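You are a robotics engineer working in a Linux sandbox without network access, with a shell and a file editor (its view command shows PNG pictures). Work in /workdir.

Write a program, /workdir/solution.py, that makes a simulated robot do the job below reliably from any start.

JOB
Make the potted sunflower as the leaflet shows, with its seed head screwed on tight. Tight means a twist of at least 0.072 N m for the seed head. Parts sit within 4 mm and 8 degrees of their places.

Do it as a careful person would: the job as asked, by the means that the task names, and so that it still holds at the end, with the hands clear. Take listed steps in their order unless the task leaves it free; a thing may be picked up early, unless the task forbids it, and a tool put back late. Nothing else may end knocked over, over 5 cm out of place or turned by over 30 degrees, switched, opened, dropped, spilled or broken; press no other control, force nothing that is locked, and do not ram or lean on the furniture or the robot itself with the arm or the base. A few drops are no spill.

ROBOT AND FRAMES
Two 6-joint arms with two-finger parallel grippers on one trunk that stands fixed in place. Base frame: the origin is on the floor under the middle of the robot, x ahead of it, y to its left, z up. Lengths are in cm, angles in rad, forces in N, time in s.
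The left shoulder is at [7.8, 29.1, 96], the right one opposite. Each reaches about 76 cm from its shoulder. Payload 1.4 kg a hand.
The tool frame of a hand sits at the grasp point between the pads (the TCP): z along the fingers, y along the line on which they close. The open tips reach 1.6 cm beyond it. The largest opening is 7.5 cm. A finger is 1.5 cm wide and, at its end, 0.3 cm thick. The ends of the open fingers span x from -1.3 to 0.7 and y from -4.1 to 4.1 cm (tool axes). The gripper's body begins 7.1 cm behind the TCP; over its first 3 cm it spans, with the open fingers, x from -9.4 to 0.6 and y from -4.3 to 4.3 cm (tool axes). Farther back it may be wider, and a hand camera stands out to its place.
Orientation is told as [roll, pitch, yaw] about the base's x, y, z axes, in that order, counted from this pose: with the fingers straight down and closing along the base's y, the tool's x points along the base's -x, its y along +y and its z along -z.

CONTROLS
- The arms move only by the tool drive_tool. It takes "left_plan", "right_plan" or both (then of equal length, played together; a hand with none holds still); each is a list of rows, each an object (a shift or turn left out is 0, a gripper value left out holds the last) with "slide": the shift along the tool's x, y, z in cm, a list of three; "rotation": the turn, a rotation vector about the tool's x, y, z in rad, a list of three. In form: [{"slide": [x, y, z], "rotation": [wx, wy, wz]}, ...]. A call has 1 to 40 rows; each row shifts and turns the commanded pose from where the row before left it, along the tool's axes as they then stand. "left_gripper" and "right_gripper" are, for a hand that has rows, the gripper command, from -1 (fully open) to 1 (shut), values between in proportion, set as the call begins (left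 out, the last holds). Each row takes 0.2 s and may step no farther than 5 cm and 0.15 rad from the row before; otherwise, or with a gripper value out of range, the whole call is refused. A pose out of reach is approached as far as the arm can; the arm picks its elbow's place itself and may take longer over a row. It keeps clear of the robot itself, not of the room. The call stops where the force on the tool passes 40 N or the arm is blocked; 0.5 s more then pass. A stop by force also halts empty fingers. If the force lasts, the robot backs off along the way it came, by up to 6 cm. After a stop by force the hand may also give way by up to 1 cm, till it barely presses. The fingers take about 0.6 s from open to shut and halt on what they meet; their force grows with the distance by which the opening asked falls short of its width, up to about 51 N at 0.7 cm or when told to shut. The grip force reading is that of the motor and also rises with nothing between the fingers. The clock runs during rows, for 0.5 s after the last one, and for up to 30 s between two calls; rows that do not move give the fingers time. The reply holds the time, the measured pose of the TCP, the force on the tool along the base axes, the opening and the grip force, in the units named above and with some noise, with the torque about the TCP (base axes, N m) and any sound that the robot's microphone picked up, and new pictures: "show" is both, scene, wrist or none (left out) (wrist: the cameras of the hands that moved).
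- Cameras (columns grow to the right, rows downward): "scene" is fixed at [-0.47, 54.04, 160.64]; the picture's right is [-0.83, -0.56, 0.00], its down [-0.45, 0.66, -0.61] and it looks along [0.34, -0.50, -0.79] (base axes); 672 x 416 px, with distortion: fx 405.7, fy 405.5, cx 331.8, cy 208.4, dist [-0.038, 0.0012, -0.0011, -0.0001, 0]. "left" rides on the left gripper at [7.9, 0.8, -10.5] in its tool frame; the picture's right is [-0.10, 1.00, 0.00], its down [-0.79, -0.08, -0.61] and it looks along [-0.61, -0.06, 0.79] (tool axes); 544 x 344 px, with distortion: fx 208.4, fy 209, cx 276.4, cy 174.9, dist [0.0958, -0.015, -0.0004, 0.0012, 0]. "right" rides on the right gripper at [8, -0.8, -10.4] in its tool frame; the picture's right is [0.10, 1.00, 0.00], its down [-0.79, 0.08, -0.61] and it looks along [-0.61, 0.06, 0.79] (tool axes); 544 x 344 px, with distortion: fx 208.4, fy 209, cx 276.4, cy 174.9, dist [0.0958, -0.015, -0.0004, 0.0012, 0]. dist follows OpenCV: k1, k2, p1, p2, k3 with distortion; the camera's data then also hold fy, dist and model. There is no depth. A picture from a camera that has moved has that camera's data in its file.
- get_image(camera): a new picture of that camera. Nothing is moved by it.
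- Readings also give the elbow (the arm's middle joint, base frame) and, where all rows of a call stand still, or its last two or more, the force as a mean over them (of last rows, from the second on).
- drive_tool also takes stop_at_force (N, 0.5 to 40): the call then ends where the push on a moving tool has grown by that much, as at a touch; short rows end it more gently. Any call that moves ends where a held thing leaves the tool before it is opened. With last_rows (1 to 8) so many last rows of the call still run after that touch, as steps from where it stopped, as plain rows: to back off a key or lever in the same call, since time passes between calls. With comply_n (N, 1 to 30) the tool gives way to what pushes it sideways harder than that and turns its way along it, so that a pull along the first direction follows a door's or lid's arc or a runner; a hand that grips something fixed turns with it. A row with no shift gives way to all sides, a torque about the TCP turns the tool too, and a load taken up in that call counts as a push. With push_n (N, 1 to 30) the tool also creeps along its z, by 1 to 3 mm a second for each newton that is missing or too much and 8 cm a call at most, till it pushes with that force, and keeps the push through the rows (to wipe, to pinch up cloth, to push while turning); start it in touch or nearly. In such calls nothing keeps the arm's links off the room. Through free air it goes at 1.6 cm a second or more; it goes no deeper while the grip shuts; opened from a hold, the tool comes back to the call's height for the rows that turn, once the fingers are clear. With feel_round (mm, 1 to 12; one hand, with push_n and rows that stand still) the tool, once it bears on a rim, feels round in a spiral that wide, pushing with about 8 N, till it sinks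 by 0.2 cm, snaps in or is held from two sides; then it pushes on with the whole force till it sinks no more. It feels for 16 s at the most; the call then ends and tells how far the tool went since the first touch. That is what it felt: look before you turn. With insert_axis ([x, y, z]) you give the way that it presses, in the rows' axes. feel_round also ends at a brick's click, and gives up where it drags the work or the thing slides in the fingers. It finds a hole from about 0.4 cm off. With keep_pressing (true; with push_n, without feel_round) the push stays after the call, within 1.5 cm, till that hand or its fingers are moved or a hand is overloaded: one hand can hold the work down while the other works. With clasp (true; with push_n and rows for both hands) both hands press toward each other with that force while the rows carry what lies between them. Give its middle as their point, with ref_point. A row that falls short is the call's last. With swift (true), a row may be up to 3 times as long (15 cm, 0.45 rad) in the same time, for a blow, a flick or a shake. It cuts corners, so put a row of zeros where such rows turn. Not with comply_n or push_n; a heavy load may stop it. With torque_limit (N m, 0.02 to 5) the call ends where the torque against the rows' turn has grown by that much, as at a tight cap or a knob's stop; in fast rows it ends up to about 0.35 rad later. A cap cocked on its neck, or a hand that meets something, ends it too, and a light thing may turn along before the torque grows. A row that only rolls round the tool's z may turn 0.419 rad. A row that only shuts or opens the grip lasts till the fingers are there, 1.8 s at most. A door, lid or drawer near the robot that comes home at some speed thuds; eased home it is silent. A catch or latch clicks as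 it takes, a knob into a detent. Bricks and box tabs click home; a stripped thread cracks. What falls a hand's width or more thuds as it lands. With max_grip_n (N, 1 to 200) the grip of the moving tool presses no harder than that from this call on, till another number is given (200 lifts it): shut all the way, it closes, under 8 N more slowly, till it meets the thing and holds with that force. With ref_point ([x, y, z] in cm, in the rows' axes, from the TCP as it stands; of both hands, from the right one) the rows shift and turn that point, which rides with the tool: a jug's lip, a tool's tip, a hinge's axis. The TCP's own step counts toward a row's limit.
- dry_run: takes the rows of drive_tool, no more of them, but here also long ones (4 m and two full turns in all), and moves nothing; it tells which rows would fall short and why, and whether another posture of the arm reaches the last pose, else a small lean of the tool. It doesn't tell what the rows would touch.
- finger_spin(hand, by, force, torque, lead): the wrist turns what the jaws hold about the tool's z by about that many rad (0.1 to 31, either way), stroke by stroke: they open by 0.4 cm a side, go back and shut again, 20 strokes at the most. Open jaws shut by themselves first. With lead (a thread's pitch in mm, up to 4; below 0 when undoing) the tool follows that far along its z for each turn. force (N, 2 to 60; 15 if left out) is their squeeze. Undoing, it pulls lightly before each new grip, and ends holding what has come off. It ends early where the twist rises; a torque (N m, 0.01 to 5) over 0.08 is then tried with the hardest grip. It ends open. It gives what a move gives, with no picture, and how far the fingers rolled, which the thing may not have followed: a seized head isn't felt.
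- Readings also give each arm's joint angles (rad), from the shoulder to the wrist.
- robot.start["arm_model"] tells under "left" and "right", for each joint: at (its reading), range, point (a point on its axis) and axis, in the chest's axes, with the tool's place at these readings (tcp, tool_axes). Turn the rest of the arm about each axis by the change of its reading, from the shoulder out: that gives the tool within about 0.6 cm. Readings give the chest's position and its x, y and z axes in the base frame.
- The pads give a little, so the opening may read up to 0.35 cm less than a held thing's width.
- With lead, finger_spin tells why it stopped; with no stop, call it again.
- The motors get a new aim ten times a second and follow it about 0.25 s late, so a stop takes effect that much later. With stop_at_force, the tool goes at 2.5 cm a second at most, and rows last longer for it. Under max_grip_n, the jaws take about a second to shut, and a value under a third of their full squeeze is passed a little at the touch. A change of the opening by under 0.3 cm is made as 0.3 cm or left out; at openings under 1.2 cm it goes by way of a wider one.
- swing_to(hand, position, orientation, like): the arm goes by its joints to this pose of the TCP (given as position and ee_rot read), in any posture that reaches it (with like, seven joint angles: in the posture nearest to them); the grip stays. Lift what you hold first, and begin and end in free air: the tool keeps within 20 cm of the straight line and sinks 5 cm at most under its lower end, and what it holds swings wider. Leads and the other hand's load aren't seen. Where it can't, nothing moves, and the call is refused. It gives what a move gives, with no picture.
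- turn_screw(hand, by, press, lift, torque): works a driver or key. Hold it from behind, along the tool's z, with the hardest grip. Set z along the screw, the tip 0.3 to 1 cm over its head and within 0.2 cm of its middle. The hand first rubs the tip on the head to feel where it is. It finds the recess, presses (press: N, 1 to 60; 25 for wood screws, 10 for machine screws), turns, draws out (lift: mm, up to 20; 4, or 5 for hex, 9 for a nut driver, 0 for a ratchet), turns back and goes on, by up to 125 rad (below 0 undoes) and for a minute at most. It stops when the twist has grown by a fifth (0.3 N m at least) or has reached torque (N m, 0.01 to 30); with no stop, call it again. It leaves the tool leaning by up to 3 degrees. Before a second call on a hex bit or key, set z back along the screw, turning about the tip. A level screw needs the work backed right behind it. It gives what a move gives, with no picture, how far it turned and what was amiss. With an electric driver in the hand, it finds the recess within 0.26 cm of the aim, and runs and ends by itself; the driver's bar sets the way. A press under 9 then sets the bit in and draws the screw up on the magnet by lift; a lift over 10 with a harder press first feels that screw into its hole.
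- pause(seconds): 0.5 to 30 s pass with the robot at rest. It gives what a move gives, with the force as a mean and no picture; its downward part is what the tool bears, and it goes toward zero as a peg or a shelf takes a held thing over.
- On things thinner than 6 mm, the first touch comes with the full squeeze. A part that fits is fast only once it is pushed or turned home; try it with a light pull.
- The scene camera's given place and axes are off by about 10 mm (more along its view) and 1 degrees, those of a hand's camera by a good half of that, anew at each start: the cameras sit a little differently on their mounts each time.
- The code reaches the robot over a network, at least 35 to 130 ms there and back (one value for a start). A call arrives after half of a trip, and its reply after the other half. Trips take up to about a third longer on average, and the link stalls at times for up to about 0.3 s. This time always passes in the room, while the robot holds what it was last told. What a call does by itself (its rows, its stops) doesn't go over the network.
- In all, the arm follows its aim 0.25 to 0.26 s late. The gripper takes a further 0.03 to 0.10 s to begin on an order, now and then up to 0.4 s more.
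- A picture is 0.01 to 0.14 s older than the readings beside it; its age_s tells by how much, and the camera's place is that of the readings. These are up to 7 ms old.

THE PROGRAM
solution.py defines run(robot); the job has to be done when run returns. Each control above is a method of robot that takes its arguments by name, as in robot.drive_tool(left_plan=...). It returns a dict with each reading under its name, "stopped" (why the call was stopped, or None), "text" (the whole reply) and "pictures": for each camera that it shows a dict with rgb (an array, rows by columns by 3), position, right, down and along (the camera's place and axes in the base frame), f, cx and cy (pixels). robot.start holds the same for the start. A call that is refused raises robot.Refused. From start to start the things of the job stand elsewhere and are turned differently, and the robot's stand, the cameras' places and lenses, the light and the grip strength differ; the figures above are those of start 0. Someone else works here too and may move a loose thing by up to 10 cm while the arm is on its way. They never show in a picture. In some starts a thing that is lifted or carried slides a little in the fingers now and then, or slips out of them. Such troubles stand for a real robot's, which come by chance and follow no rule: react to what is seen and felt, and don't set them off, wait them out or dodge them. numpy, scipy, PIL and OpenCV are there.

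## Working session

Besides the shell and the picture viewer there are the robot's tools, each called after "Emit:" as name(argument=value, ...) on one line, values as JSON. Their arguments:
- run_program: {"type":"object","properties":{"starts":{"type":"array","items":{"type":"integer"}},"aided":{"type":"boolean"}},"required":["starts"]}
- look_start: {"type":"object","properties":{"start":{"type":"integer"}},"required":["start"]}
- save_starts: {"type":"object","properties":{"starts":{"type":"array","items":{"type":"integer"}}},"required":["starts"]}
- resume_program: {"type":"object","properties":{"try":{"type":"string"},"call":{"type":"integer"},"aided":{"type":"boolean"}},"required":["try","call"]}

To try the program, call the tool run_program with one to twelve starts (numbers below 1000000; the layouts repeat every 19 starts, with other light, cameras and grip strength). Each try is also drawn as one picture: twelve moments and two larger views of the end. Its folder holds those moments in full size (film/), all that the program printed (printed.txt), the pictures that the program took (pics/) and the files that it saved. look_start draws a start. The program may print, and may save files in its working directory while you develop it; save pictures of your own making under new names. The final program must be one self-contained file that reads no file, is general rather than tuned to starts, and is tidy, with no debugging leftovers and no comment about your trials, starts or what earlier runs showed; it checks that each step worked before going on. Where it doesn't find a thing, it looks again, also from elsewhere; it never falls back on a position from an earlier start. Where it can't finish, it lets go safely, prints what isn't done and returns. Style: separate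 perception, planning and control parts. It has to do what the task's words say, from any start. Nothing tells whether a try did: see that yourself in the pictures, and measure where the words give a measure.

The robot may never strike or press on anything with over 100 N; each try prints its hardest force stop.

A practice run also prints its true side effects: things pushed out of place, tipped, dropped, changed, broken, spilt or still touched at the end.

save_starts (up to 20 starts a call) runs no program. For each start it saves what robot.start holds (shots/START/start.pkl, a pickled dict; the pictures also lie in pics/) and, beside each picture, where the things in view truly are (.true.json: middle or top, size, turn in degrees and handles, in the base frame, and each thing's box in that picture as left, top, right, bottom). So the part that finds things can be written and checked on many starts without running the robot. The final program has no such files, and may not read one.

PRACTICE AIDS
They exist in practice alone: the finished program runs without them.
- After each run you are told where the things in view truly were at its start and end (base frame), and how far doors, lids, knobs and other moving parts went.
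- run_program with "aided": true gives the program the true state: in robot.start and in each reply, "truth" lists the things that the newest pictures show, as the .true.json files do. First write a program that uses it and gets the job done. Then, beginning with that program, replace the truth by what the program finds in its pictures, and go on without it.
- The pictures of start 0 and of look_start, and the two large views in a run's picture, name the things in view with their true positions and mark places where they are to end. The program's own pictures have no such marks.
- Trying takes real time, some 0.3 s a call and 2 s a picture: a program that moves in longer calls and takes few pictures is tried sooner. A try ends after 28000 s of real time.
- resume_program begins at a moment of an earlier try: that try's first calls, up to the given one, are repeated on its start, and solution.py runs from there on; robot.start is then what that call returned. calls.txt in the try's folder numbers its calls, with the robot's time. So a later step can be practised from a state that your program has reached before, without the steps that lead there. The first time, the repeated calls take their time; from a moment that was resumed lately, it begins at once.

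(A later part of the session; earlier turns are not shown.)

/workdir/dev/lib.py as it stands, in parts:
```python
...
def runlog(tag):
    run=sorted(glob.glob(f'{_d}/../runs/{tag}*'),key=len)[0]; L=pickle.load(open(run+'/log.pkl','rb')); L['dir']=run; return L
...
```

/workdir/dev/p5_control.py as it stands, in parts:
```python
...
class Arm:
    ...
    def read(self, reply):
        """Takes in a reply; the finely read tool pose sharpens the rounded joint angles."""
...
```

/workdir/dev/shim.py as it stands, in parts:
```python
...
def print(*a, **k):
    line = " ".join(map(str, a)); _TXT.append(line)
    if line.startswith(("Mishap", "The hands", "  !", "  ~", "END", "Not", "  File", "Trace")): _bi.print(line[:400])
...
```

```bash
cd /workdir/dev; cat p4_scene.py; cat p2_shapes.py
```

```text
TABLE = 75.0
BOARD_HALVES, BOARD_THICKNESS = np.array([13.44, 9.44]), 0.8
POT_RADIUS, POT_HEIGHT, SOIL_HEIGHT = 5.72, 8.8, 8.4
STEM_FLANGE, STEM_SHOULDER, STEM_LENGTH = 8.5, 14.5, 19.6
# shares of a thing's outline that must match: to find it, to follow it, and to follow it from close by
SURE, LIKELY, FAINT = 0.55, 0.4, 0.3


@dataclass(eq=False)
class Kind:
    """What a thing looks like, in its own frame: z up from the middle of its underside."""
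    name: str
    contours: list
    repeats: int          # how often its look repeats round z; 0 if it is round
    levels: tuple         # heights over the table at which its colour is looked for
    radius: float = 0.0   # of the hub
    height: float = 0.0   # of the hub
    grip: float = 0.0     # height at which the fingertips belong

    @property
    def pieces(self):
        return self.contours[0].pieces


def hub_part(name, colour, radius, height, bore, grip, count, strand, *stations):
    body = [lathed((radius, 0), (radius, height))] + petals(count, strand, *stations)
    contours = [Contour(body, colour), Contour([lathed((radius, height))], colour, "lighter", 8),
                Contour([lathed((bore, height))], colour, "darker", 4)]
    return Kind(name, contours, count, (1.4,), radius, height, grip)


BOARD = Kind("board", [Contour([box(*np.outer(BOARD_HALVES, (-1, 1)), (0, BOARD_THICKNESS))], "wood", worth=20)],
             2, (BOARD_THICKNESS,))
POT = Kind("pot", [Contour([lathed((4.27, 0), (5.3, 6.7)), lathed((5.62, 6.7), (POT_RADIUS, POT_HEIGHT))],
                           "terracotta")], 0, (3, 6))
STEM = Kind("stem", [Contour([lathed((0.785, 3), (0.785, STEM_FLANGE)),
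                              lathed((0.86, STEM_FLANGE - 0.15), (0.86, STEM_FLANGE)),
                              lathed((0.545, STEM_FLANGE), (0.545, STEM_SHOULDER))], "green"),
                     Contour([lathed((0.26, STEM_SHOULDER), (0.26, STEM_LENGTH))], "green", "any", 4),
                     Contour([box((-0.56, 0.56), (-0.56, 0.56), (0, 2.9))], "green", worth=8)],
            0, (5, 7, 9, 11, 13), 0.545, STEM_SHOULDER, 10.2)
POT_HOLE = Kind("hole", [Contour([box((-0.8, 0.8), (-0.8, 0.8), (SOIL_HEIGHT,))], "brown", "darker", 10),
                         POT.contours[0]], 4, ())
BARE_STEM = Kind("bare stem", [Contour(STEM.pieces + [lathed((0.7, 0), (0.7, 3))], "green")], 0, ())
FALLEN = frame(turn([0, np.pi / 2, 0]), [-7.2, 0.0, 0.8])  # a stem that lies along x
FALLEN_STEM = Kind("fallen stem", [Contour([apply(FALLEN, piece) for piece in BARE_STEM.pieces], "green")], 1, (1.2,))
LEAVES = hub_part("leaf pair", "green", 1.08, 1.83, 0.62, 0.75, 2, 0.22, (1.3, 0.3, 0.3), (2.3, 1.25, 0.33),
                  (3.8, 1.45, 0.6), (5.6, 1.0, 1.22), (7.05, 0, 2.0))
CALYX = hub_part("calyx", "green", 1.21, 1.2, 0.34, 0.6, 6, 0.25, (1.3, 0.14, 0.25), (1.7, 0.31, 0.3),
                 (2.15, 0.34, 0.36), (2.6, 0.26, 0.47), (2.92, 0, 0.6))
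LARGE_RING = hub_part("large petal ring", "yellow", 1.32, 1.5, 0.34, 0.86, 12, 0.27, (1.5, 0.2, 0.25),
                      (2.8, 0.5, 0.3), (3.9, 0.6, 0.6), (5.0, 0.48, 0.97), (5.98, 0, 1.42))
SMALL_RING = hub_part("small petal ring", "orange", 1.31, 1.5, 0.33, 0.86, 10, 0.25, (1.5, 0.11, 0.25),
                      (2.2, 0.44, 0.4), (3.05, 0.54, 0.68), (3.84, 0.37, 1.08), (4.33, 0, 1.42))
SEED_HEAD = Kind("seed head", [Contour([lathed((1.87, 0), (2.02, 0.3), (2.02, 0.95), (1.75, 1.5),
                                               (1.0, 1.8), (0.3, 1.9))], "brown")], 0, (1.4,), 2.0, 1.2, 0.3)


def stands(kind, pose):
    """Whether this is the stem on its foot, which is met from the side; all else is met from above."""
    return kind is STEM and pose[2, 2] > 0.8


def nudged(pose, x):
    """Poses shifted by x[:3] and turned by x[3:] about their own origins, along the base axes."""
    moved = pose.copy()
    moved[..., :3, :3] = turn(x[..., 3:]) @ pose[..., :3, :3]
    moved[..., :3, 3] += x[..., :3]
    return moved


def doubt(shift, lift, tilt, yaw):
    """The covariance of a pose from its standard errors."""
    return np.diag(np.square([shift, shift, lift, tilt, tilt, yaw]))


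def lever(offset):
    """How a small shift and turn at one point show at another that is fixed to it at this offset."""
    return np.block([[np.eye(3), np.cross(np.eye(3), offset).T], [np.zeros((3, 3)), np.eye(3)]])


def matched_share(outlines):
    points = np.concatenate(outlines)
    return points.sum() / max(len(points), 25)


@dataclass
class Sighting:
    """Where a thing was seen, how surely, and for each picture how well its outline's points matched."""
    pose: np.ndarray
    covariance: np.ndarray
    outlines: list = ()

    @property
    def support(self):
        return matched_share(self.outlines)

    @property
    def point(self):
        return self.pose[:3, 3]

    @property
    def axis(self):
        return self.pose[:3, 2]

    @property
    def tilt(self):
        return angle_between(self.axis, UP)


def measure_together(things, cameras, reaches, riders=()):
    """Fits the poses of things and cameras to pictures.

    things is {kind: rough Sighting} and cameras {view: covariance of its pose}.  riders are pairs
    of a thing and the thing or view that carries it, carriers first; its covariance is then about its carrier.
    Gives the new Sightings and {view: its camera's pose}.
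    """
    keys, count = [*things, *cameras], len(things)
    starts = [thing.pose for thing in things.values()] + [view.camera for view in cameras]
    links = np.eye(6 * len(keys)).reshape(len(keys), 6, -1)
    for rider, carrier in [map(keys.index, pair) for pair in riders]:
        links[rider] += lever((starts[rider] - starts[carrier])[:3, 3]) @ links[carrier]
    links = np.vstack(links)
    prior = links @ block_diag(*[thing.covariance for thing in things.values()], *cameras.values()) @ links.T

    def poses_for(x):
        return nudged(np.array(starts), x.reshape(-1, 6))

    def placements(x):
        poses = poses_for(x)
        return (inverse(poses[count:])[:, None] @ poses[:count]).reshape(-1, 4, 4)

    x, covariance, matched = fit_contours([(view, kind.contours) for view in cameras for kind in things],
                                          placements, prior, reaches)
    poses, found = poses_for(x), {}
    for k, kind in enumerate(things):
        part = slice(6 * k, 6 * k + 6)
        found[kind] = Sighting(poses[k], covariance[part, part], matched[k::count])
    return found, dict(zip(cameras, poses[count:]))


def measure(kind, views, guess, covariance, reaches=(8, 5, 3, 2)):
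    """Fits one thing's pose to pictures, of which the first is taken as it reads."""
    kind = BARE_STEM if kind is STEM and not stands(kind, guess) else kind
    cameras = {view: doubt(0.15, 0.1, 0.003, 0.003) * (1e-4 if view is views[0] else 1) for view in views}
    return measure_together({kind: Sighting(guess, covariance)}, cameras, reaches)[0][kind]


def candidates(kind, views, count, cell=0.3):
    """The likeliest upright poses of a thing, from a map of its colour over the table."""
    xs, ys = np.arange(10, 78, cell), np.arange(-62, 62, cell)
    evidence = 0
    for height in kind.levels:
        points = np.stack(np.meshgrid(xs, ys, TABLE + height), -1)[:, :, 0]
        votes, weights = 0, 1e-6
        for view in views:
            local = apply(inverse(view.camera), points)
            pixels = view.pixels(local)
            weight = (view.sample(view.hidden, pixels, 255) < 128) * (local[..., 2] > 3) / length(local) ** 3
            votes = votes + weight * view.sample(view.share(kind.contours[0].colour), pixels)
            weights = weights + weight
        evidence = evidence + np.float32(votes / weights) / len(kind.levels)
    half = int((max(length(piece[:, :2]).max() for piece in kind.pieces) + 2) / cell)
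    yaws = np.arange(0, 2 * np.pi / kind.repeats, 0.11) if kind.repeats else [0.0]
    scores = []
    for yaw in yaws:
        inside = np.zeros((2 * half + 1,) * 2, np.uint8)
        for piece in kind.pieces:
            corners = np.int32(np.round(apply(upright(0.0, yaw), piece)[:, :2] / cell + half))
            cv2.fillConvexPoly(inside, cv2.convexHull(corners), 1)
        gap = cv2.distanceTransform(1 - inside, cv2.DIST_L2, 3) * cell
        border = (gap > 0.3) & (gap < 2)
        scores.append(cv2.filter2D(evidence, -1, np.float32(inside / inside.sum() - border / border.sum())))
    scores, poses = np.array(scores), []
    while len(poses) < count and scores.max() > 0.12:
        best, row, column = np.unravel_index(np.argmax(scores), scores.shape)
        poses.append(upright([xs[column], ys[row], TABLE], yaws[best]))
        for yaw, score in zip(yaws, scores):  # a fallen stem may lie across the leaves, which have its colour
            if kind is not FALLEN_STEM or abs(wrap(yaw - yaws[best], np.pi)) < 0.3:
                cv2.circle(score, (int(column), int(row)), half + 3, 0.0, -1)
    return poses


def search(kind, views, possible):
    """Looks for a loose thing wherever possible(point) holds; gives its best Sighting, or None."""
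    standing, lying = doubt(1, 0.15, 0.01, 0.01), doubt(1, 0.5, 0.2, 0.1)
    on_board = upright(BOARD_THICKNESS * UP)
    over_edge = [frame(turn(0.3 * level(heading)), 0.5 * UP) for heading in np.arange(4) * np.pi / 2]
    looks = {POT: [(POT, [np.eye(4)], standing, SURE)],
             STEM: [(STEM, [on_board], standing, SURE),
                    (FALLEN_STEM, [upright(0.4 * UP, yaw) @ FALLEN for yaw in (0, np.pi)], lying, 0.7)]}
    found = []
    for look, postures, covariance, least in looks.get(kind, [(kind, [on_board, np.eye(4), *over_edge], lying, 0.62)]):
        count = 10 if look is FALLEN_STEM else 4
        for pose in [pose for pose in candidates(look, views, 2 * count) if possible(pose[:3, 3])][:count]:
            near = sorted(views, key=lambda view: -view.prominence(pose[:3, 3] + UP * np.mean(look.levels)))[:4]
            for posture in postures:
                guess = pose @ posture if kind is STEM else shifted(posture @ upright(0.0, yaw_of(pose)), pose[:3, 3])
                sighting = measure(kind, near, guess, covariance, (12, 8, 5, 3, 2))
                if sighting.support > 0.3: print("search", look.name, sighting.point.round(1), round(float(sighting.tilt), 2), round(float(sighting.support), 2))  # dbg
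                if sighting.support > least:
                    found.append(sighting)
                if not 0.15 < sighting.support < 0.78:
                    break
    return max(found, key=lambda sighting: sighting.support, default=None)


def calibrate_fingers(arm, views):
    """Finds where the camera really sits from the outline of the fingers in its pictures; tells if that is sure."""
    given = inverse(arm.given_mount)
    shifts = np.stack(np.meshgrid(*[np.arange(-2.4, 2.5, 0.2)] * 3), -1).reshape(-1, 3)
    score = 0
    for view in views:
        view.hidden[:] = 0
        view.hide(given, [PALM])
        points, _, normals, _ = view.outline(given, fingers(view.opening))
        pixels, margin = view.pixels(apply(given, points[::3]) + shifts[:, None]), 3 * normals[::3]
        dark = view.share("dark")
        score = score + np.mean(view.sample(dark, pixels - margin) * (1 - view.sample(dark, pixels + margin)), 1)
    guess = shifted(given, shifts[np.argmax(score)])
    for view in views:
        view.hidden[:] = 0
        view.hide(guess, [PALM])
    sightings = [(view, [Contour(fingers(view.opening), "dark")]) for view in views]
    x, _, matched = fit_contours(sightings, lambda x: np.array([nudged(guess, x)] * len(views)),
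                                 doubt(0.5, 0.5, 0.008, 0.008), (5, 3, 2, 2))
    print("fingers", inverse(guess)[:3, 3], inverse(nudged(guess, x))[:3, 3], np.array([m.mean() for m in matched]))  # dbg
    arm.grip = nudged(guess, x)
    set_errors(arm, ARM_ERRORS[0])
    for view in views:
        view.hidden[:] = 0
        view.hide(arm.grip, fingers(view.opening) + [PALM])
    return max(points.mean() for points, view in zip(matched, views) if view.opening > 3) > LIKELY


# what an arm's joint offsets, camera mount and stand are off by: the usual values and their spread
ARM_ERRORS = np.array([[0, 0.008, 0.006, 0, 0, 0, 0.15, 0, -0.35, 0, -0.007, 0, 0.1, 0, -0.2, 0, -0.022],
                       [0.006, 0.009, 0.006, 0.045, 0.03, 0.05, 0.12, 0.05, 0.12, 0.003, 0.006, 0.003,
                        0.2, 0.1, 0.06, 0.0015, 0.006]])


def set_errors(arm, errors):
    """The readings hide part of the wrist's offset by a shift of the whole arm."""
    shift = errors[12:15] + [22 * errors[3], 8 * errors[4] - 3 * errors[5], 0]
    arm.errors, arm.offsets, arm.mount = errors, errors[:6], nudged(inverse(arm.grip), errors[6:12])
    arm.stand = shifted(turned_about(np.eye(4), arm.base, turn([*errors[15:], 0])), shift)


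def calibrate_arms(arms, views):
    """Finds the arms' errors that make all pictures agree on the two boards and the pot.

    Gives the boards' poses, or None if they and the pot were not clearly seen.
    """
    poses = candidates(BOARD, views, 2) + candidates(POT, views, 1)
    if len(poses) < 3:
        return None
    kinds, (usual, spread) = (BOARD, BOARD, POT), ARM_ERRORS
    joints = [np.array([view.q for view in views if view.arm is arm]) for arm in arms]
    views = [view for arm in arms for view in views if view.arm is arm]

    def unpack(x):
        for arm, part in zip(arms, x[9:].reshape(2, -1)):
            set_errors(arm, usual + part)
        return np.array([nudged(pose, np.r_[dx, dy, 0, 0, 0, yaw])
                         for pose, (dx, dy, yaw) in zip(poses, x[:9].reshape(3, 3))])

    def placements(x):
        things = unpack(x)
        cameras = np.vstack([arm.camera_at(q) for arm, q in zip(arms, joints)])
        return (inverse(cameras)[:, None] @ things).reshape(-1, 4, 4)

    start = np.r_[np.zeros(9), np.concatenate([arm.errors - usual for arm in arms])]
    x, _, matched = fit_contours([(view, kind.contours) for view in views for kind in kinds], placements,
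                                 np.diag(np.square([4, 4, 0.15] * 3 + [*spread] * 2)),
                                 (30, 22, 15, 10, 6, 4, 3, 2), start)
    things = unpack(x)
    return things[:2] if min(np.concatenate(matched[k::3]).mean() for k in range(3)) > 0.45 else None
# ================================================================================= shapes
# A shape is a list of convex pieces, each given by its corner points.


def box(xs, ys, zs):
    return np.array([[x, y, z] for x in xs for y in ys for z in zs], float)


def lathed(*profile, sides=36):
    """A round piece about z from (radius, height) pairs."""
    circle = level(np.linspace(0, 2 * np.pi, sides, endpoint=False))
    return np.vstack([radius * circle + height * UP for radius, height in profile])


def petals(count, strand, *stations):
    """A ring of petals bent from a round strand; stations are (radius, half width, height)."""
    ball = strand * lathed((0.0, -1), (0.7, -0.7), (1, 0), (0.7, 0.7), (0.0, 1), sides=8)
    ribs = [np.vstack([ball + [radius, side * width, height] for side in (-1, 1)])
            for radius, width, height in stations]
    middle = len(ribs) // 2
    halves = [np.vstack(ribs[:middle + 1]), np.vstack(ribs[middle:])]
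    return [half @ turn(UP * 2 * np.pi * k / count) for k in range(count) for half in halves]


def fingers(opening):
    """Both fingers in the tool frame, from cross-sections (z, back x, front x, inner y, outer y)."""
    sections = ((1.6, 0.6, -0.69, 0.0, 0.27), (-0.8, 0.7, -2.8, 0.07, 0.59),
                (-3.6, 0.7, -5.0, 0.17, 1.66), (-5.6, 0.7, -9.0, 0.23, 2.6))
    ribs = [np.array([[back, inner, z], [back, outer, z], [front, inner, z], [front, inner + 0.25, z]])
            for z, back, front, inner, outer in sections]
    return [(np.vstack(pair) + [0, opening / 2, 0]) * [1, side, 1]
            for side in (1, -1) for pair in zip(ribs, ribs[1:])]


PALM = box((0.9, -9.4), (-7.0, 7.0), (-5.0, -7.0))
HAND_BODY = [box((0.6, -9.4), (-4.3, 4.3), (-6.0, -10.0)), box((-1.0, -8.0), (-3.5, 3.5), (-10.0, -25.0)),
             box((6.5, 9.5), (-2.0, 2.0), (-10.0, -13.0))]
```

```bash
cd /workdir/dev; mkdir -p bak9; cp p*.py bak9/; cat /tmp/o.py; cat /tmp/v.py; cat x_drop3.py; cat shim.py; grep -n "" ../runs/045_start303/out.txt | sed -n '1,400p' | grep -v ":search\|:fingers" | cut -c1-150 | sed -n '1,140p'
```

```text
exec(open('/workdir/dev/lib.py').read())
import sys
ims=[]
for spec in sys.argv[1:]:
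    tag,n=spec.split(':'); L=runlog(tag); f=[f for f in L['fits'] if f['at']==int(n)][0]
    for k,vn in enumerate(f['views']):
        v=getview(L,vn); items=[]
        for cam,things,col in ((f['cameras'][k],f['things'],(255,0,0)),(f['cams'][k],f['found'],(0,255,255))):
            for name,(P,_,_) in things.items():
                for c in globals()[name].contours: items.append((v.outline(inverse(cam)@P,c.pieces)[1][::2],col))
        im=show(v,items,1); cv2.putText(im,'%s %d'%(tag[-3:],vn),(5,20),0,0.6,(255,255,255),2); ims.append(im)
    e=[e for e in L['views'] if e['n']==f['views'][-1]][0]
    print(spec,{k[:9]:(t['centre'],t['yaw'],t.get('tilt')) for k,t in e['truth'].items() if k in ('sunflower stem','plaster-filled flower pot')})
grid([cv2.resize(i,None,fx=.75,fy=.75,interpolation=cv2.INTER_AREA) for i in ims],4)
exec(open('/workdir/dev/lib.py').read())
import sys
L=runlog(sys.argv[1]); a,b=int(sys.argv[2]),int(sys.argv[3]); st=int(sys.argv[4]) if len(sys.argv)>4 else 1
ims=[]
for e in [e for e in L['views'] if a<=e['n']<=b][::st]:
    v=getview(L,e['n']); im=show(v,[],1); cv2.putText(im,'%d %s'%(e['n'],e['arm']),(5,20),0,0.6,(255,255,255),2); ims.append(im)
    print(e['n'],e['arm'],{k[:9]:(t['centre'],t['yaw'],t.get('tilt')) for k,t in e['truth'].items() if t['call']>=e['n']-1 and k in NAMES and k in sys.argv[5:] })
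grid(ims[:9],3)
_rng=[None]; _dropped=set()
_drive=Body.drive; _present=Job.present; _NOW=[None]
def _present2(self,arm,kind):
    if _rng[0] is None: _rng[0]=np.random.default_rng(int(1e4*abs(self.body.robot.start['right_position'][1]+self.body.robot.start['left_position'][0]))+_SEED)
    if kind not in _dropped:
        _dropped.add(kind)
        if _rng[0].random()<_PD.get(kind,0.0): _NOW[0]=(arm,kind,int(_rng[0].integers(1,5)))
    return _present(self,arm,kind)
Job.present=_present2
def _drive2(self,paths,free=True,**options):
    if _NOW[0] and _NOW[0][0] in paths:
        arm,kind,k=_NOW[0]; _NOW[0]=None; path=paths[arm]
        _drive(self,{arm:path[:k]})
        print('  ! TEST DROP',kind.name,self.robot.n,k,_JOB[0].scene.carried(arm)[:3,3])
        w=arm.held_width; arm.held_width=None
        _drive(self,{arm:path[k:k+7]},**{arm.name+'_gripper':1-2*(arm.opening+1.0)/7.5})
        self.set_opening({arm:0.0},25); arm.held_width=w
        return _drive(self,{arm:path[k+7:k+8]})
    return _drive(self,paths,free,**options)
Body.drive=_drive2
_persist_stock=Job.take_stock; _LOST=[0]
def _stock2(self,kind):
    try: return _persist_stock(self,kind)
    except Trouble as t:
        _LOST[0]+='nowhere' in str(t)
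        if _LOST[0]>=2: raise RuntimeError('lost')
        raise
Job.take_stock=_stock2
_SEED=1; _PD={STEM:1.0}


# ---------------------------------------------------------------- development shim (not in the final file)
import pickle as _pk, traceback as _tb, base64 as _b64, zlib as _zl, time as _time
np.set_printoptions(precision=2, suppress=True, linewidth=170)
import builtins as _bi
_TXT = []
def print(*a, **k):
    line = " ".join(map(str, a)); _TXT.append(line)
    if line.startswith(("Mishap", "The hands", "  !", "  ~", "END", "Not", "  File", "Trace")): _bi.print(line[:400])
_LOG = {"views": [], "fits": [], "calls": [], "ckpt": {}}
_NAMES = {'plaster-filled flower pot': POT, 'sunflower stem': STEM, 'leaf pair': LEAVES, 'calyx': CALYX,
          'large petal ring': LARGE_RING, 'small petal ring': SMALL_RING, 'seed head': SEED_HEAD}
_KINDS = {k: v for k, v in globals().items() if isinstance(v, Kind)}
_KNAME = {v: k for k, v in _KINDS.items()}
class _Proxy:
    def __init__(s, robot, n=0): s._r = robot; s.start = robot.start; s.Refused = robot.Refused; s.n = n; s.truth = {}; s.last = robot.start
    def __getattr__(s, name):
        f = getattr(s._r, name)
        def g(*a, **k):
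            r = f(*a, **k); s.n += 1; s.last = r
            tr = r.get("truth")
            if tr:
                for t in (tr["things"] if isinstance(tr, dict) else tr): s.truth[t["name"]] = dict(t, call=s.n)
            _LOG["calls"].append(dict(n=s.n, name=name, args={x: y for x, y in k.items() if "plan" not in x}, rows=max([len(y) for x, y in k.items() if "plan" in x] + [0]),
                
                reply={x: y for x, y in r.items() if x not in ("pictures", "arm_model")}))
            if r.get("stopped") or "out of reach" in r["text"]: print("  !", s.n, r.get("stopped"), [l[:150] for l in r["text"].split("\n") if "reach" in l])
            for l in r["text"].split("\n"):
                if "sound" in l.lower() or "heard" in l.lower(): print("  ~", s.n, l[:150])
            return r
        return g
_JOB = [None]
def _cal(a): return dict(offsets=a.offsets.copy(), mount=a.mount.copy(), grip=a.grip.copy(), q=a.q.copy(), opening=a.opening, way=a.way.copy(), drift=a.drift.copy(), stand=a.stand.copy())
_look = Body.look
def _look2(self, arm):
    v = _look(self, arm); v.n = self.robot.n
    p = self.robot.last["pictures"][arm.name]
    _LOG["views"].append(dict(n=v.n, arm=arm.name, pic={k: x for k, x in p.items() if k != "rgb"}, arms={a.name: _cal(a) for a in self.arms},
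                              truth={k: dict(t) for k, t in self.robot.truth.items()},
                              held={a.name: (_KNAME[h[0]], h[1]) for a, h in _JOB[0].scene.held.items()}))
    return v
Body.look = _look2
_mt = measure_together
def measure_together(things, cameras, reaches, riders=()):
    r = _mt(things, cameras, reaches, riders)
    d = lambda T: {_KNAME.get(x, x.name): (y.pose.copy(), y.covariance.copy(), y.support if len(y.outlines) else 0) for x, y in T.items()}
    nm = lambda x: _KNAME[x] if isinstance(x, Kind) else x.n
    _LOG["fits"].append(dict(things=d(things), views=[v.n for v in cameras], slack=list(cameras.values()), reaches=reaches, riders=[(nm(a), nm(b)) for a, b in riders],
                             found=d(r[0]), cameras=[v.camera for v in cameras], cams=list(r[1].values()), per={_KNAME[x]: [(round(float(o.sum())), len(o)) for o in y.outlines] for x, y in r[0].items()}, at=_JOB[0].body.robot.n))
    return r
class _P(_pk.Pickler):
    def persistent_id(s, o):
        if isinstance(o, Kind): return _KNAME[o]
        if isinstance(o, _Proxy): return "robot"
        if isinstance(o, type) and o.__name__ in globals() and globals()[o.__name__] is o and o.__module__ == Kind.__module__: return "cls:" + o.__name__
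def _dump(job):
    import io; f = io.BytesIO(); _P(f, 2).dump(job); return f.getvalue()
def _load(data, robot):
    import io
    class U(_pk.Unpickler):
        def persistent_load(s, i): return robot if i == "robot" else globals()[i[4:] if i.startswith("cls:") else i]
    return U(io.BytesIO(data)).load()
def run(robot):
    if _RESUME:
        first, n, data = _RESUME; robot = _Proxy(robot, n); job = _load(_zl.decompress(_b64.b64decode(data)), robot)
    else:
        first = 0; robot = _Proxy(robot); job = Job(robot)
        _LOG["start"] = {k: ({c: {x: y for x, y in p.items() if x != "rgb"} for c, p in v.items()} if k == "pictures" else v) for k, v in robot.start.items()}
    _JOB[0] = job
    try:
        for i, step in enumerate(job.steps().values()):
            if i < first: continue
            _LOG["ckpt"][i] = (robot.n, _dump(job))
            if i >= _STOP: break
            t = _time.process_time(); step()
            print("step", i, "done: call", robot.n, "clock", [c["reply"]["clock"] for c in _LOG["calls"] if "clock" in c["reply"]][-1:], "cpu %.0f" % (_time.process_time() - t))
        _extra(job)
    except Exception:
        _TXT.append(_tb.format_exc()); print("END", _tb.format_exc().splitlines()[-1], [l.strip()[-30:] for l in _tb.format_exc().splitlines() if "File" in l][-3:])
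        try: job.stand_down()
        except Exception: _TXT.append(_tb.format_exc()); print("END stand_down failed")
    _LOG["ckpt"]["end"] = (robot.n, _dump(job))
    open("out.txt", "w").write("\n".join(_TXT) + "\n"); print("END", [l for l in _TXT if l.startswith("step")][-1:], [l for l in _TXT if l.startswith("tight")])
    _pk.dump(_LOG, open("log.pkl", "wb"))
def _extra(job): pass
View.pixels_of = lambda self, points: self.pixels(apply(inverse(self.camera), points))
36:step 0 done: call 22 clock [27.1] cpu 8
37:  wide 26 0.01 0.01
38:Mishap: the plant, or what is held, is not where it should be.
46:take stem right 5.2 0.8
47:  pick 2 [-0.12  0.1  -0.12] [-1.2 -1.1 -0.2]
48:  corner [-0.56 -0.01 10.17] 0.97
49:  lifted [ 0.2   0.45 -1.8 ] [-0.   -0.05 -0.02]
50:  ! TEST DROP stem 57 1 [ 43.43 -32.59  80.76]
51:Mishap: a part slipped out of the right hand.
57:take stem right 4.8 1.4
58:line side 84 [-0.48  0.11  4.67]
59:line side 86 [-0.   -0.01  1.46]
60:  pick 2 [ 0.13  0.08 -0.11] [-0.4 -0.3  1.7]
61:  corner [-0.37 -0.01  3.31] 1.6
62:  pick 2 [ 0.04  0.07 -0.23] [-2.3  0.5 -0.5]
63:  corner [-0.38  0.01 10.12] 0.98
64:line 110 [ 1.1  -0.51] 2.43 [-0.05 -0.1  -0.  ]
65:line 113 [ 0.26 -0.03] 1.28 [-0.01 -0.01 -0.01]
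66:line 116 [ 0.27 -0.08] 0.56 [-0.01 -0.02 -0.01]
67:line 124 [0.07 0.05] 0.67 [-0.01 -0.01 -0.02]
68:dip 2.500000000000001 [ 0.3  -0.23  3.15] [-3.5  3.2  7.2]
69:line 131 [-0.26  0.33] 1.16 [-0.01 -0.01  0.08]
70:line 134 [-0.32  0.14] 1.18 [0.01 0.01 0.01]
71:line 137 [-0.34  0.12] 0.82 [0.   0.01 0.  ]
72:line 141 [-0.    0.07] 0.63 [-0. -0.  0.]
73:dip 2.500000000000001 [-0.2   0.03  2.82] [-3.3  2.3  5.9]
74:line 148 [ 0.13 -0.01] 0.6 [-0.01 -0.03 -0.2 ]
75:line 151 [0.09 0.12] 1.0 [ 0.   -0.   -0.01]
76:line 156 [-0.05 -0.07] 1.03 [-0.01  0.   -0.01]
77:dip 2.500000000000001 [-0.01  0.05  2.84] [-2.5  2.4  6.9]
78:line 163 [ 0.15 -0.07] 0.82 [-0.03 -0.04  0.3 ]
79:line 166 [-0.16 -0.09] 1.19 [0.01 0.01 0.01]
80:line 169 [-0.17 -0.12] 0.84 [0. 0. 0.]
81:line 174 [-0.05  0.01] 0.79 [ 0.01 -0.    0.01]
82:dip 2.500000000000001 [-0.04  0.03  2.8 ] [-4.1  1.4  6. ]
83:line 181 [-0.02  0.04] 0.6 [-0.   -0.01 -0.42]
84:line 184 [-0.21 -0.38] 1.09 [-0.    0.01 -0.01]
85:line 192 [0.05 0.02] 1.17 [0.01 0.   0.01]
86:line 195 [0.06 0.02] 0.69 [ 0.   -0.01  0.01]
87:dip 2.500000000000001 [ 0.08 -0.04  2.63] [-4.   2.5  6.1]
88:line 206 [ 0.55 -0.15] 2.28 [-0.02 -0.01  0.01]
89:line 209 [ 0.04 -0.04] 1.4 [-0.   -0.    0.01]
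90:line 212 [ 0.09 -0.04] 0.83 [-0.01 -0.02  0.01]
91:dip 2.500000000000001 [0.01 0.09 2.67] [-2.1  2.6  4.8]
92:line 220 [-0.07 -0.08] 0.57 [-0.01 -0.02  0.12]
93:line 223 [-0.33  0.13] 1.41 [0.01 0.01 0.01]
94:line 226 [-0.31  0.16] 0.87 [ 0. -0.  0.]
95:line 234 [ 0.03 -0.01] 0.61 [-0.   -0.01  0.01]
96:dip 2.500000000000001 [0.03 0.1  2.72] [-2.8  2.1  6.3]
97:line 241 [-0.1  -0.06] 0.59 [-0.01 -0.02 -0.19]
98:line 244 [-0.32  0.11] 1.43 [-0.    0.01 -0.01]
99:line 247 [-0.21  0.08] 0.56 [-0.01 -0.01 -0.  ]
100:line 257 [ 0.1  -0.11] 0.38 [-0.02 -0.02  0.  ]
101:line 266 [ 0.13 -0.08] 0.46 [-0.02 -0.02  0.01]
102:line 276 [ 0.1  -0.06] 0.48 [-0.02 -0.02  0.01]
103:line 285 [0.09 0.02] 0.56 [-0.02 -0.02  0.01]
104:dip 2.500000000000001 [0.02 0.07 2.7 ] [-2.7  3.4  5.5]
105:line 293 [-0.06 -0.13] 0.68 [-0.02 -0.02  0.33]
106:line 296 [0.3  0.11] 1.01 [ 0.01 -0.    0.01]
107:line 302 [0.06 0.12] 1.15 [ 0.01  0.01 -0.  ]
108:line 308 [-0.04  0.02] 1.16 [ 0.01  0.01 -0.01]
109:line 311 [-0.01  0.04] 0.67 [ 0.01  0.   -0.01]
110:dip 2.500000000000001 [ 0.11 -0.    2.72] [-3.3  2.6  5.7]
111:line 318 [-0.12 -0.  ] 0.51 [-0.01 -0.01 -0.43]
112:line 321 [-0.19 -0.14] 1.35 [-0.03  0.   -0.01]
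113:line 324 [-0.14 -0.12] 0.66 [-0.03 -0.01  0.  ]
114:line 328 [-0.15 -0.15] 0.68 [-0.03 -0.01  0.01]
115:line 333 [-0.06 -0.04] 0.7 [-0.03 -0.01  0.01]
116:dip 2.500000000000001 [0.11 0.06 2.77] [-2.6  3.7  5.6]
117:line 344 [0.91 0.1 ] 1.79 [-0.01 -0.01  0.01]
118:line 347 [0.13 0.  ] 1.5 [ 0.   -0.01  0.  ]
119:line 350 [ 0.14 -0.01] 0.57 [-0.01 -0.02  0.01]
120:line 355 [0.06 0.04] 0.61 [-0.01 -0.02  0.01]
121:dip 2.500000000000001 [ 0.05 -0.    2.49] [-3.4  1.4  4.4]
122:  wide 369 0.2 0.2
123:Mishap: the plant, or what is held, is not where it should be.
125:  ~ 383 heard: thud
126:pinch [(array([2.9, 9.7, 1.4]), array([36.5 ,  0.64, 78.08])), (array([ 3.8, -3.3, -2. ]), array([37.26, -8.66, 78.36]))]
127:pull to [33.98 -4.26 75.  ]
128:take stem left 5.7 0.8
129:Mishap: the stem is not where it was.
137:take stem right 4.3 1.4
138:line 425 [1.47 0.81] 4.59 [0.01 0.02 0.  ]
139:line 427 [0.05 0.05] 1.4 [ 0.   -0.03 -0.  ]
140:  pick 2 [-0.02 -0.06  0.19] [ 0.2 -0.5  0.5]
141:Mishap: the stem is not where it was.
150:take stem right 4.4 1.4
151:line 456 [1.56 0.98] 4.53 [0. 0. 0.]
152:line 458 [-0.18  0.04] 1.53 [0.01 0.   0.  ]
153:line 460 [-0.1   0.05] 1.04 [ 0.01 -0.01 -0.  ]
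154:  pick 3 [ 0.04 -0.17  0.14] [ 0.4 -0.2  1.3]
155:Mishap: the stem is not where it was.
164:take stem right 4.4 1.4
165:line 489 [1.69 1.09] 4.51 [0.   0.01 0.01]
166:line 491 [-0.02 -0.03] 1.67 [0.   0.01 0.01]
167:line 493 [-0.1  -0.09] 1.0 [ 0.   -0.01  0.  ]
168:  pick 3 [ 0.14 -0.02  0.1 ] [-1.7 -1.3  0.3]
169:Mishap: the stem is not where it was.
179:take stem right 4.5 1.4
180:line 521 [1.6  0.95] 4.39 [ 0.01  0.01 -0.02]
181:line 523 [-0.08 -0.06] 1.6 [ 0.    0.01 -0.  ]
182:line 525 [-0.11 -0.05] 0.7 [ 0.01 -0.02 -0.01]
183:  pick 3 [ 0.05 -0.07 -0.08] [-1.7 -1.1  0.5]
184:Mishap: the stem is not where it was.
185:Traceback (most recent call last):
186:  File "solution.py", line 2244, in run
187:    t = _time.process_time(); step()
188:                              ~~~~^^
189:  File "solution.py", line 2137, in persist
190:    raise Trouble(f"it kept going wrong with the {kind.name}")
191:<run_path>.Trouble: it kept going wrong with the stem
192:
193:END <run_path>.Trouble: it kept going wrong with the stem ['olution.py", line 2244, in run', 'ion.py", line 2137, in persist']
```

```bash
cd /workdir/dev; python3 /tmp/o.py 045_start303:369 045_start306:321 045_start303:366 2>&1 | tail -5; grep -n -B6 -A25 "wide 321" ../runs/045_start306/out.txt | cut -c1-140; cat p5_control.py
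```

```text
Traceback (most recent call last):
  File "/tmp/o.py", line 5, in <module>
    tag,n=spec.split(':'); L=runlog(tag); f=[f for f in L['fits'] if f['at']==int(n)][0]
                                            ~~~~~~~~~~~~~~~~~~~~~~~~~~~~~~~~~~~~~~~~~^^^
IndexError: list index out of range
87-line 300 [ 0.5  -0.67] 1.9 [-0.02 -0.01  0.  ]
88-line 303 [ 0.09 -0.14] 1.21 [-0.01 -0.01  0.01]
89-line 306 [ 0.11 -0.15] 0.73 [-0.01 -0.01  0.01]
90-line 311 [ 0.03 -0.01] 0.82 [-0.01 -0.01  0.02]
91-dip 2.500000000000001 [ 0.13 -0.05  2.68] [-1.6  1.6  4.5]
92-line 318 [-0.14  0.01] 0.38 [-0.03 -0.03  0.13]
93:  wide 321 0.2 0.2
94-Mishap: the plant, or what is held, is not where it should be.
95-search pot [34.2 -6.4 74.7] 0.01 0.97
96-  wide 338 0.54 0.58
97-line 338 [ 0.36 -0.7 ] 1.73 [-0.04 -0.01 -0.01]
98-  wide 341 0.51 0.48
99-line 341 [ 0.09 -0.1 ] 1.35 [-0.01 -0.01 -0.  ]
100-line 344 [ 0.18 -0.1 ] 0.59 [-0.03 -0.02 -0.  ]
101-line 349 [0.04 0.03] 0.74 [-0.02 -0.01  0.  ]
102-dip 2.500000000000001 [0.13 0.03 1.75] [-2.   2.1  3.6]
103-stem 0.0 [ 0.03 -0.07  0.74] [-0.01  0.01] [ 1.4 -0.5 -0.1]
104-stem 0.0 [ 0.   -0.07  0.09] [0.01 0.01] [-1.4  1.   3.7]
105-check stem 0.18 0.02
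106-step 1 done: call 371 clock [540.6] cpu 18
# ================================================================================ control

FULL_OPENING = 7.5
DEAD_BAND = np.array([0.008, 0.018, 0.015, 0.012, 0.01, 0.01])    # friction lag of each joint
PLAY = np.array([0.0025, 0.0, 0.0, 0.0, 0.001, 0.001])             # half the slack of each gear
SAG = np.array([0.0, 0.005, 0.0, 0.018, 0.018, 0.0]) / 30          # bend for each cm of lever
JOINT_MARGIN = np.array([0.05, 0.05, 0.25, 0.045, 0.05, 0.05])
BASE, SHOULDER, ELBOW, WRIST = 0, 1, 2, [3, 4]


class Slipped(Trouble):
    """What a hand held has left its fingers."""


class Arm:
    """One arm: its readings, its calibration and the aim that its motors were last given."""

    def __init__(self, start, name):
        self.name = name
        self.side = 1 if name == "left" else -1
        self.chain = Chain(start, name)
        self.base = self.chain.points[0]
        self.way = np.zeros(6)           # the way each joint was last driven
        self.read(start)
        self.aim = self.q.copy()
        self.bias = np.zeros(6)          # aim minus angle, friction aside
        self.stand = np.eye(4)           # where the arm truly stands, from where it should
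        self.offsets = np.zeros(6)       # true joint angles minus their readings
        self.given_mount = inverse(self.chain.forward(self.q)) @ camera_frame(start["pictures"][name])
        self.mount = self.given_mount    # the camera, from the end of the chain
        self.grip = inverse(self.mount)  # the point between the pads, from the camera
        self.drift = np.eye(4)           # what the other arm's pictures add to this one's place
        self.errors = None               # the calibration that these stem from
        self.held_width = None

    def read(self, reply):
        """Takes in a reply; the finely read tool pose sharpens the rounded joint angles."""
        q = np.array(reply[self.name + "_joint angles"])[Chain.JOINTS]
        axes = Rotation.from_euler("xyz", reply[self.name + "_ee_rot"]).as_matrix() @ FINGERS_DOWN
        miss, jacobian = self.chain.linearised(q, frame(axes, reply[self.name + "_position"]))
        weight = np.array([100, 100, 100, 2000, 2000, 2000.0])
        system = np.vstack([jacobian * weight[:, None], 1000 * np.eye(6)])
        self.q = q + np.linalg.lstsq(system, np.r_[miss * weight, np.zeros(6)], rcond=None)[0] - self.way * PLAY
        self.opening = reply[self.name + "_grip_width"]
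        self.force = np.array(reply.get(self.name + "_mean force", reply[self.name + "_ft_force"]))
        self.moment = np.array(reply[self.name + "_moment"])

    def unread_turn(self, q):
        """How far the joints stand beyond their readings: offsets, and the bend under the hand's weight."""
        tool, points, axes = self.chain.links(q)
        levers = (tool @ [-4, 0, -9, 1])[..., None, :3] - points
        return self.offsets + SAG * np.sum(np.cross(UP, levers) * axes, -1)

    def camera_at(self, q):
        return self.drift @ self.stand @ self.chain.forward(q + self.unread_turn(q)) @ self.mount

    def pivots_at(self, q):
        return apply(self.stand, self.chain.links(q + self.offsets)[1])

    def levers(self, point):
        """How fast each joint moves a point that the hand carries."""
        return np.cross(self.chain.links(self.q + self.offsets)[2], point - self.pivots_at(self.q))

    def pose_at(self, q):
        return self.camera_at(q) @ self.grip

    @property
    def pose(self):
        return self.pose_at(self.q)

    def heading_to(self, point):
        return heading_of(np.asarray(point) - self.base)

    def solve(self, poses, seed=None):
        """Joint readings that put the fingers at these poses, and which poses are in reach."""
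        goal = inverse(self.drift @ self.stand) @ poses @ inverse(self.mount @ self.grip)
        seed = self.q if seed is None else seed
        shift = self.unread_turn(seed)
        q, arrived = self.chain.solve(goal, seed + shift, self.chain.low + JOINT_MARGIN + shift,
                                      self.chain.high - JOINT_MARGIN + shift)
        return q - self.unread_turn(q - shift), arrived

    def joints_for(self, poses):
        q, arrived = self.solve(poses)
        if not np.all(arrived):
            raise Trouble(f"a pose is out of the {self.name} arm's reach")
        return q

    def aims_for(self, path):
        """Motor aims that lead each joint by its friction lag along a path of joint angles."""
        aims, at, aim = [], self.q.copy(), self.aim.copy()
        for q in path:
            moves = np.abs(q - at) > np.where(np.sign(q - at) == self.way, 0.001, 0.003)
            reverses = moves & (np.sign(q - at) != self.way)
            self.way = np.where(moves, np.sign(q - at), self.way)
            if not aims and reverses.any():
                aims.append(np.where(reverses, at + 0.7 * self.way * DEAD_BAND + self.bias, aim))
            aim = np.where(moves, q + self.way * DEAD_BAND + self.bias, aim)
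            at = np.where(moves, q, at)
            aims.append(aim)
        return aims

    def rows_for(self, aims):
        """drive_tool rows that take the motors' aim through these joint angles."""
        poses = self.chain.forward(np.array([self.aim, *aims]))
        return [{"slide": step[:3, 3].tolist(), "rotation": turn_vector(step[:3, :3]).tolist()}
                for step in inverse(poses[:-1]) @ poses[1:]]

    def within_row_limits(self, aims):
        """The same aims, with more put between those that lie too far apart for one row."""
        corners = np.array([self.aim, *aims])
        poses = self.chain.forward(corners)
        steps = inverse(poses[:-1]) @ poses[1:]
        size = np.maximum(length(steps[:, :3, 3]) / 4.6, length(turn_vector(steps[:, :3, :3])) / 0.14)
        return [a + (b - a) * k / (count + 1) for a, b, count in zip(corners, corners[1:], size.astype(int))
                for k in range(1, count + 2)]

    def learn_lag(self):
        """After a move through free air, what a joint falls short by is added to its next aim."""
        seen = self.aim - self.q - self.way * DEAD_BAND
        if np.abs(seen).max() > 0.055:
            self.aim = self.q + self.way * DEAD_BAND + self.bias
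        else:
            gain = np.where(np.abs(seen - self.bias) > 0.012, 0.9, 0.4) * np.abs(self.way)
            self.bias = np.clip(self.bias + gain * (seen - self.bias), -0.03, 0.03)

    def learn_creep(self, joints):
        """Joints that were left at ease keep that aim even if they have crept, so that they creep no farther."""
        if not self.bears:
            self.bias[joints] = np.clip(self.aim - self.q, -0.03, 0.03)[joints]

    @property
    def bears(self):
        """Whether the hand presses down on something."""
        return self.force[2] > 5

    @property
    def at_ease(self):
        """The aim at which friction holds every joint where it is."""
        return self.q + self.bias


class Body:
    """Sends the calls to the robot and keeps both arms up to date."""

    def __init__(self, robot):
        self.robot = robot
        self.left, self.right = Arm(robot.start, "left"), Arm(robot.start, "right")
        self.arms = (self.left, self.right)

    def other(self, arm):
        return self.right if arm is self.left else self.left

    def play(self, aims, rest=1, **options):
        """Plays lists of motor aims together, one row an aim; tells whether all rows were run."""
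        aims = {arm: arm.within_row_limits(some) for arm, some in aims.items()}
        count = max(map(len, aims.values())) + rest
        aims = {arm: some + [some[-1]] * (count - len(some)) for arm, some in aims.items()}
        for first in range(0, count, 40):
            plans = {arm.name + "_plan": arm.rows_for(some[first:first + 40]) for arm, some in aims.items()}
            try:
                reply = self.robot.drive_tool(**plans, **options)
            except self.robot.Refused as refusal:
                raise Trouble(f"a move was refused ({refusal})") from refusal
            for arm in self.arms:
                arm.read(reply)
            cut_short = reply["stopped"] or "out of reach" in reply["text"]
            for arm, some in aims.items():
                arm.aim = np.array(arm.q if cut_short else some[first:first + 40][-1])
            for arm in self.arms:
                if arm.held_width is not None and (arm.opening < arm.held_width - 0.4
                                                   or "left the tool" in reply["text"]):
                    arm.held_width = None
                    raise Slipped(f"a part slipped out of the {arm.name} hand")
            if cut_short:
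                return False
        return True

    def drive(self, paths, free=True, **options):
        """Follows paths of joint angles; a move through free air also teaches the joints' lag."""
        done = self.play({arm: arm.aims_for(path) for arm, path in paths.items()}, **options)
        for arm in paths:
            if done and free and not arm.bears:
                arm.learn_lag()
        return done

    def travel(self, routes, speed=3.0):
        """Moves by the joints through waypoints of joint angles, easing in and out."""
        paths = {}
        for arm, route in routes.items():
            corners = np.array([arm.q, *route])
            dense = np.vstack([np.linspace(a, b, 20, endpoint=False) for a, b in zip(corners, corners[1:])]
                              + [corners[-1]])
            steps = inverse(arm.chain.forward(dense[:-1])) @ arm.chain.forward(dense[1:])
            cost = np.maximum(length(steps[:, :3, 3]), 30 * length(turn_vector(steps[:, :3, :3])))
            along = np.r_[0, np.cumsum(cost + 1e-9)]
            count = int(np.ceil(1.5 * along[-1] / speed)) + 1
            share = np.arange(1, count + 1) / count
            share -= 0.6 * np.sin(2 * np.pi * share) / (2 * np.pi)
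            paths[arm] = np.transpose([np.interp(share * along[-1], along, joint) for joint in dense.T])
        return self.drive(paths)

    def slide(self, arm, goal, speed=1.0, **options):
        """Moves the fingers in a straight line to goal."""
        return self.drive({arm: arm.joints_for(between(arm.pose, goal, speed))}, **options)

    def trim(self, arm, point, shift, within, tries=8):
        """Moves a point that the hand carries by a small level shift.

        Only the two wrist joints move.  They stick and slip, so each try backs them off, the way
        that lifts the point, and lets them run up to the mark again.
        """
        carried, goal = apply(inverse(arm.pose), point), point + shift
        lead, way, still = np.zeros(6), np.zeros(6), arm.at_ease
        way[WRIST] = -np.sign(arm.levers(point)[WRIST, 2] + 1e-9)
        for attempt in range(tries):
            point = apply(arm.pose, carried)
            if length((goal - point)[:2]) < within * (1 + 0.12 * attempt):
                break
            levers, turns = arm.levers(point), np.zeros(6)
            turns[WRIST] = np.linalg.solve(levers[WRIST, :2].T, (goal - point)[:2])
            moves, mark = np.abs(turns) * length(levers) > 0.5 * within, arm.q + turns
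            still[WRIST] = arm.at_ease[WRIST]
            self.play({arm: [np.where(moves, mark - way * (0.012 + DEAD_BAND) + arm.bias, still),
                             np.where(moves, mark + way * DEAD_BAND + arm.bias + lead, still)]})
            lead += 0.6 * moves * (mark - arm.q)
            arm.way = np.where(moves, way, arm.way)
            arm.learn_creep([BASE, SHOULDER, ELBOW])

    @staticmethod
    def dip_drift(arm, point):
        """How far a carried point drifts sideways for each cm that the shoulder lowers it."""
        lever = arm.levers(point)[SHOULDER]
        return -lever / lever[2] * [1, 1, 0]

    def dip(self, arm, point, depth):
        """Lowers a carried point by the shoulder alone, on an arc that the other joints' friction keeps exact."""
        shoulder = np.eye(6)[SHOULDER]
        turns = np.linspace(0, -depth / arm.levers(point)[SHOULDER, 2], int(abs(depth) / 0.35) + 2)
        way, mark = np.sign(turns[-1]), arm.q[SHOULDER] + turns[-1]
        arm.way[SHOULDER] = way
        turns[1:] += way * DEAD_BAND[SHOULDER]
        self.play({arm: list(arm.at_ease + np.outer(turns, shoulder))})
        for _ in range(1 if depth > 0 else 3):
            short = way * (mark - arm.q[SHOULDER])
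            if short > 0.004:
                self.play({arm: [arm.aim + way * min(short, 0.014) * shoulder]})
        if depth < 0:
            arm.learn_creep([ELBOW])

    def ease(self, arm):
        """Takes back whatever the arm presses with."""
        self.play({arm: [arm.at_ease]})

    def feel(self, arm, readings):
        """The mean force and torque on a hand that stands still."""
        loads = [(arm.force, arm.moment)]
        while len(loads) < readings:
            self.play({arm: [arm.aim]}, rest=0)
            loads.append((arm.force, arm.moment))
        return np.mean(loads, 0)

    def set_opening(self, openings, squeeze=200):
        commands = {arm.name + "_gripper": float(np.clip(1 - 2 * opening / FULL_OPENING, -1, 1))
                    for arm, opening in openings.items()}
        for arm in openings:
            arm.held_width = None
        self.play({arm: [arm.aim] for arm in openings}, rest=3, max_grip_n=squeeze, **commands)

    def look(self, arm):
        """A new picture, in which both hands are marked as hiding what lies behind them."""
        view = View(self.robot.get_image(camera=arm.name)["pictures"][arm.name], arm)
        view.hide(arm.grip, fingers(arm.opening) + [PALM])
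        other = self.other(arm)
        view.hide(inverse(view.camera) @ other.pose, fingers(other.opening) + HAND_BODY)
        return view
```

```bash
cd /workdir/dev; python3 /tmp/o.py 045_start303:369 045_start306:321 2>&1 | tail -5
```

```text
045_start303:369 {'plaster-f': ([42.4, 1.8, 79.4], 171.0, 0), 'sunflower': ([42.6, 1.5, 94.5], -14.0, 1)}
045_start306:321 {'plaster-f': ([34.5, -6.3, 79.4], -105.0, 0), 'sunflower': ([34.4, -6.7, 94.1], -109.0, 1)}
```

View /workdir/v/a.png

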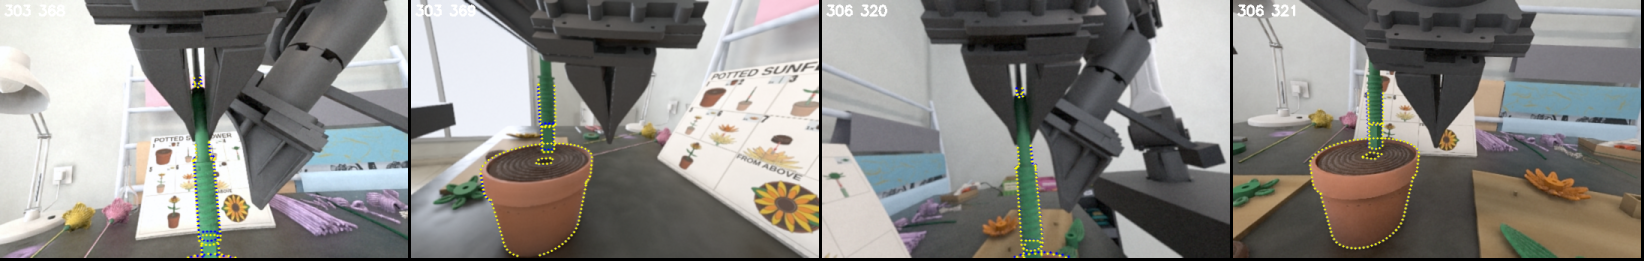

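```bash
cd /workdir/dev; python3 - <<'E'
exec(open('/workdir/dev/lib.py').read())
L=runlog('045_start303')
for f in L['fits']:
    if len(f['views'])==1 and 395<f['at']<470: print(f['at'],{k:(v[0][:3,3].round(1),round(v[2],2)) for k,v in f['found'].items()},f['per'])
for c in L['calls']:
    if 425<c['n']<436: print(c['n'],c['name'],c['args'],c['reply'].get('right_grip_width'))
E
```

```text
404 {'STEM': (array([40. ,  3.9, 86.1]), np.float64(0.0))} {'STEM': [(0, 123)]}
425 {'BARE_STEM': (array([37.6, -7.6, 75.7]), np.float64(0.67))} {'BARE_STEM': [(84, 126)]}
427 {'BARE_STEM': (array([37.4, -7.5, 75.8]), np.float64(0.55))} {'BARE_STEM': [(69, 126)]}
430 {'BARE_STEM': (array([37.3, -7.4, 75.7]), np.float64(0.45))} {'BARE_STEM': [(55, 122)]}
432 {'BARE_STEM': (array([37.3, -7.4, 75.7]), np.float64(0.1))} {'BARE_STEM': [(7, 69)]}
456 {'BARE_STEM': (array([37.4, -7.5, 75.7]), np.float64(0.65))} {'BARE_STEM': [(81, 125)]}
458 {'BARE_STEM': (array([37.3, -7.5, 75.7]), np.float64(0.51))} {'BARE_STEM': [(67, 131)]}
460 {'BARE_STEM': (array([37.4, -7.6, 75.7]), np.float64(0.5))} {'BARE_STEM': [(63, 126)]}
463 {'BARE_STEM': (array([37.4, -7.7, 75.7]), np.float64(0.41))} {'BARE_STEM': [(50, 122)]}
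465 {'BARE_STEM': (array([37.4, -7.7, 75.6]), np.float64(0.07))} {'BARE_STEM': [(4, 59)]}
426 drive_tool {} 3.4
427 get_image {'camera': 'right'} None
428 drive_tool {} 3.4
429 drive_tool {} 3.4
430 get_image {'camera': 'right'} None
431 drive_tool {'max_grip_n': 25.0, 'right_gripper': 1.0} 1.57
432 get_image {'camera': 'right'} None
433 drive_tool {} 1.57
434 drive_tool {'max_grip_n': 200, 'right_gripper': 0.10133333333333328} 3.37
435 drive_tool {} 3.37
```

```bash
cd /workdir/dev; python3 /tmp/o.py 045_start303:425 045_start303:430 045_start303:432 045_start303:465 2>&1 | tail -5
```

```text
045_start303:425 {'plaster-f': ([34.5, -4.1, 79.4], 172.0, 0), 'sunflower': ([47.4, -9.8, 76.0], 75.0, 88)}
045_start303:430 {'plaster-f': ([34.5, -4.1, 79.4], 172.0, 0), 'sunflower': ([47.4, -9.8, 76.0], 75.0, 88)}
045_start303:432 {'plaster-f': ([34.5, -4.1, 79.4], 172.0, 0), 'sunflower': ([47.4, -9.8, 76.0], 75.0, 88)}
045_start303:465 {'plaster-f': ([34.5, -4.1, 79.4], 172.0, 0), 'sunflower': ([47.4, -9.7, 76.0], 76.0, 88)}
```

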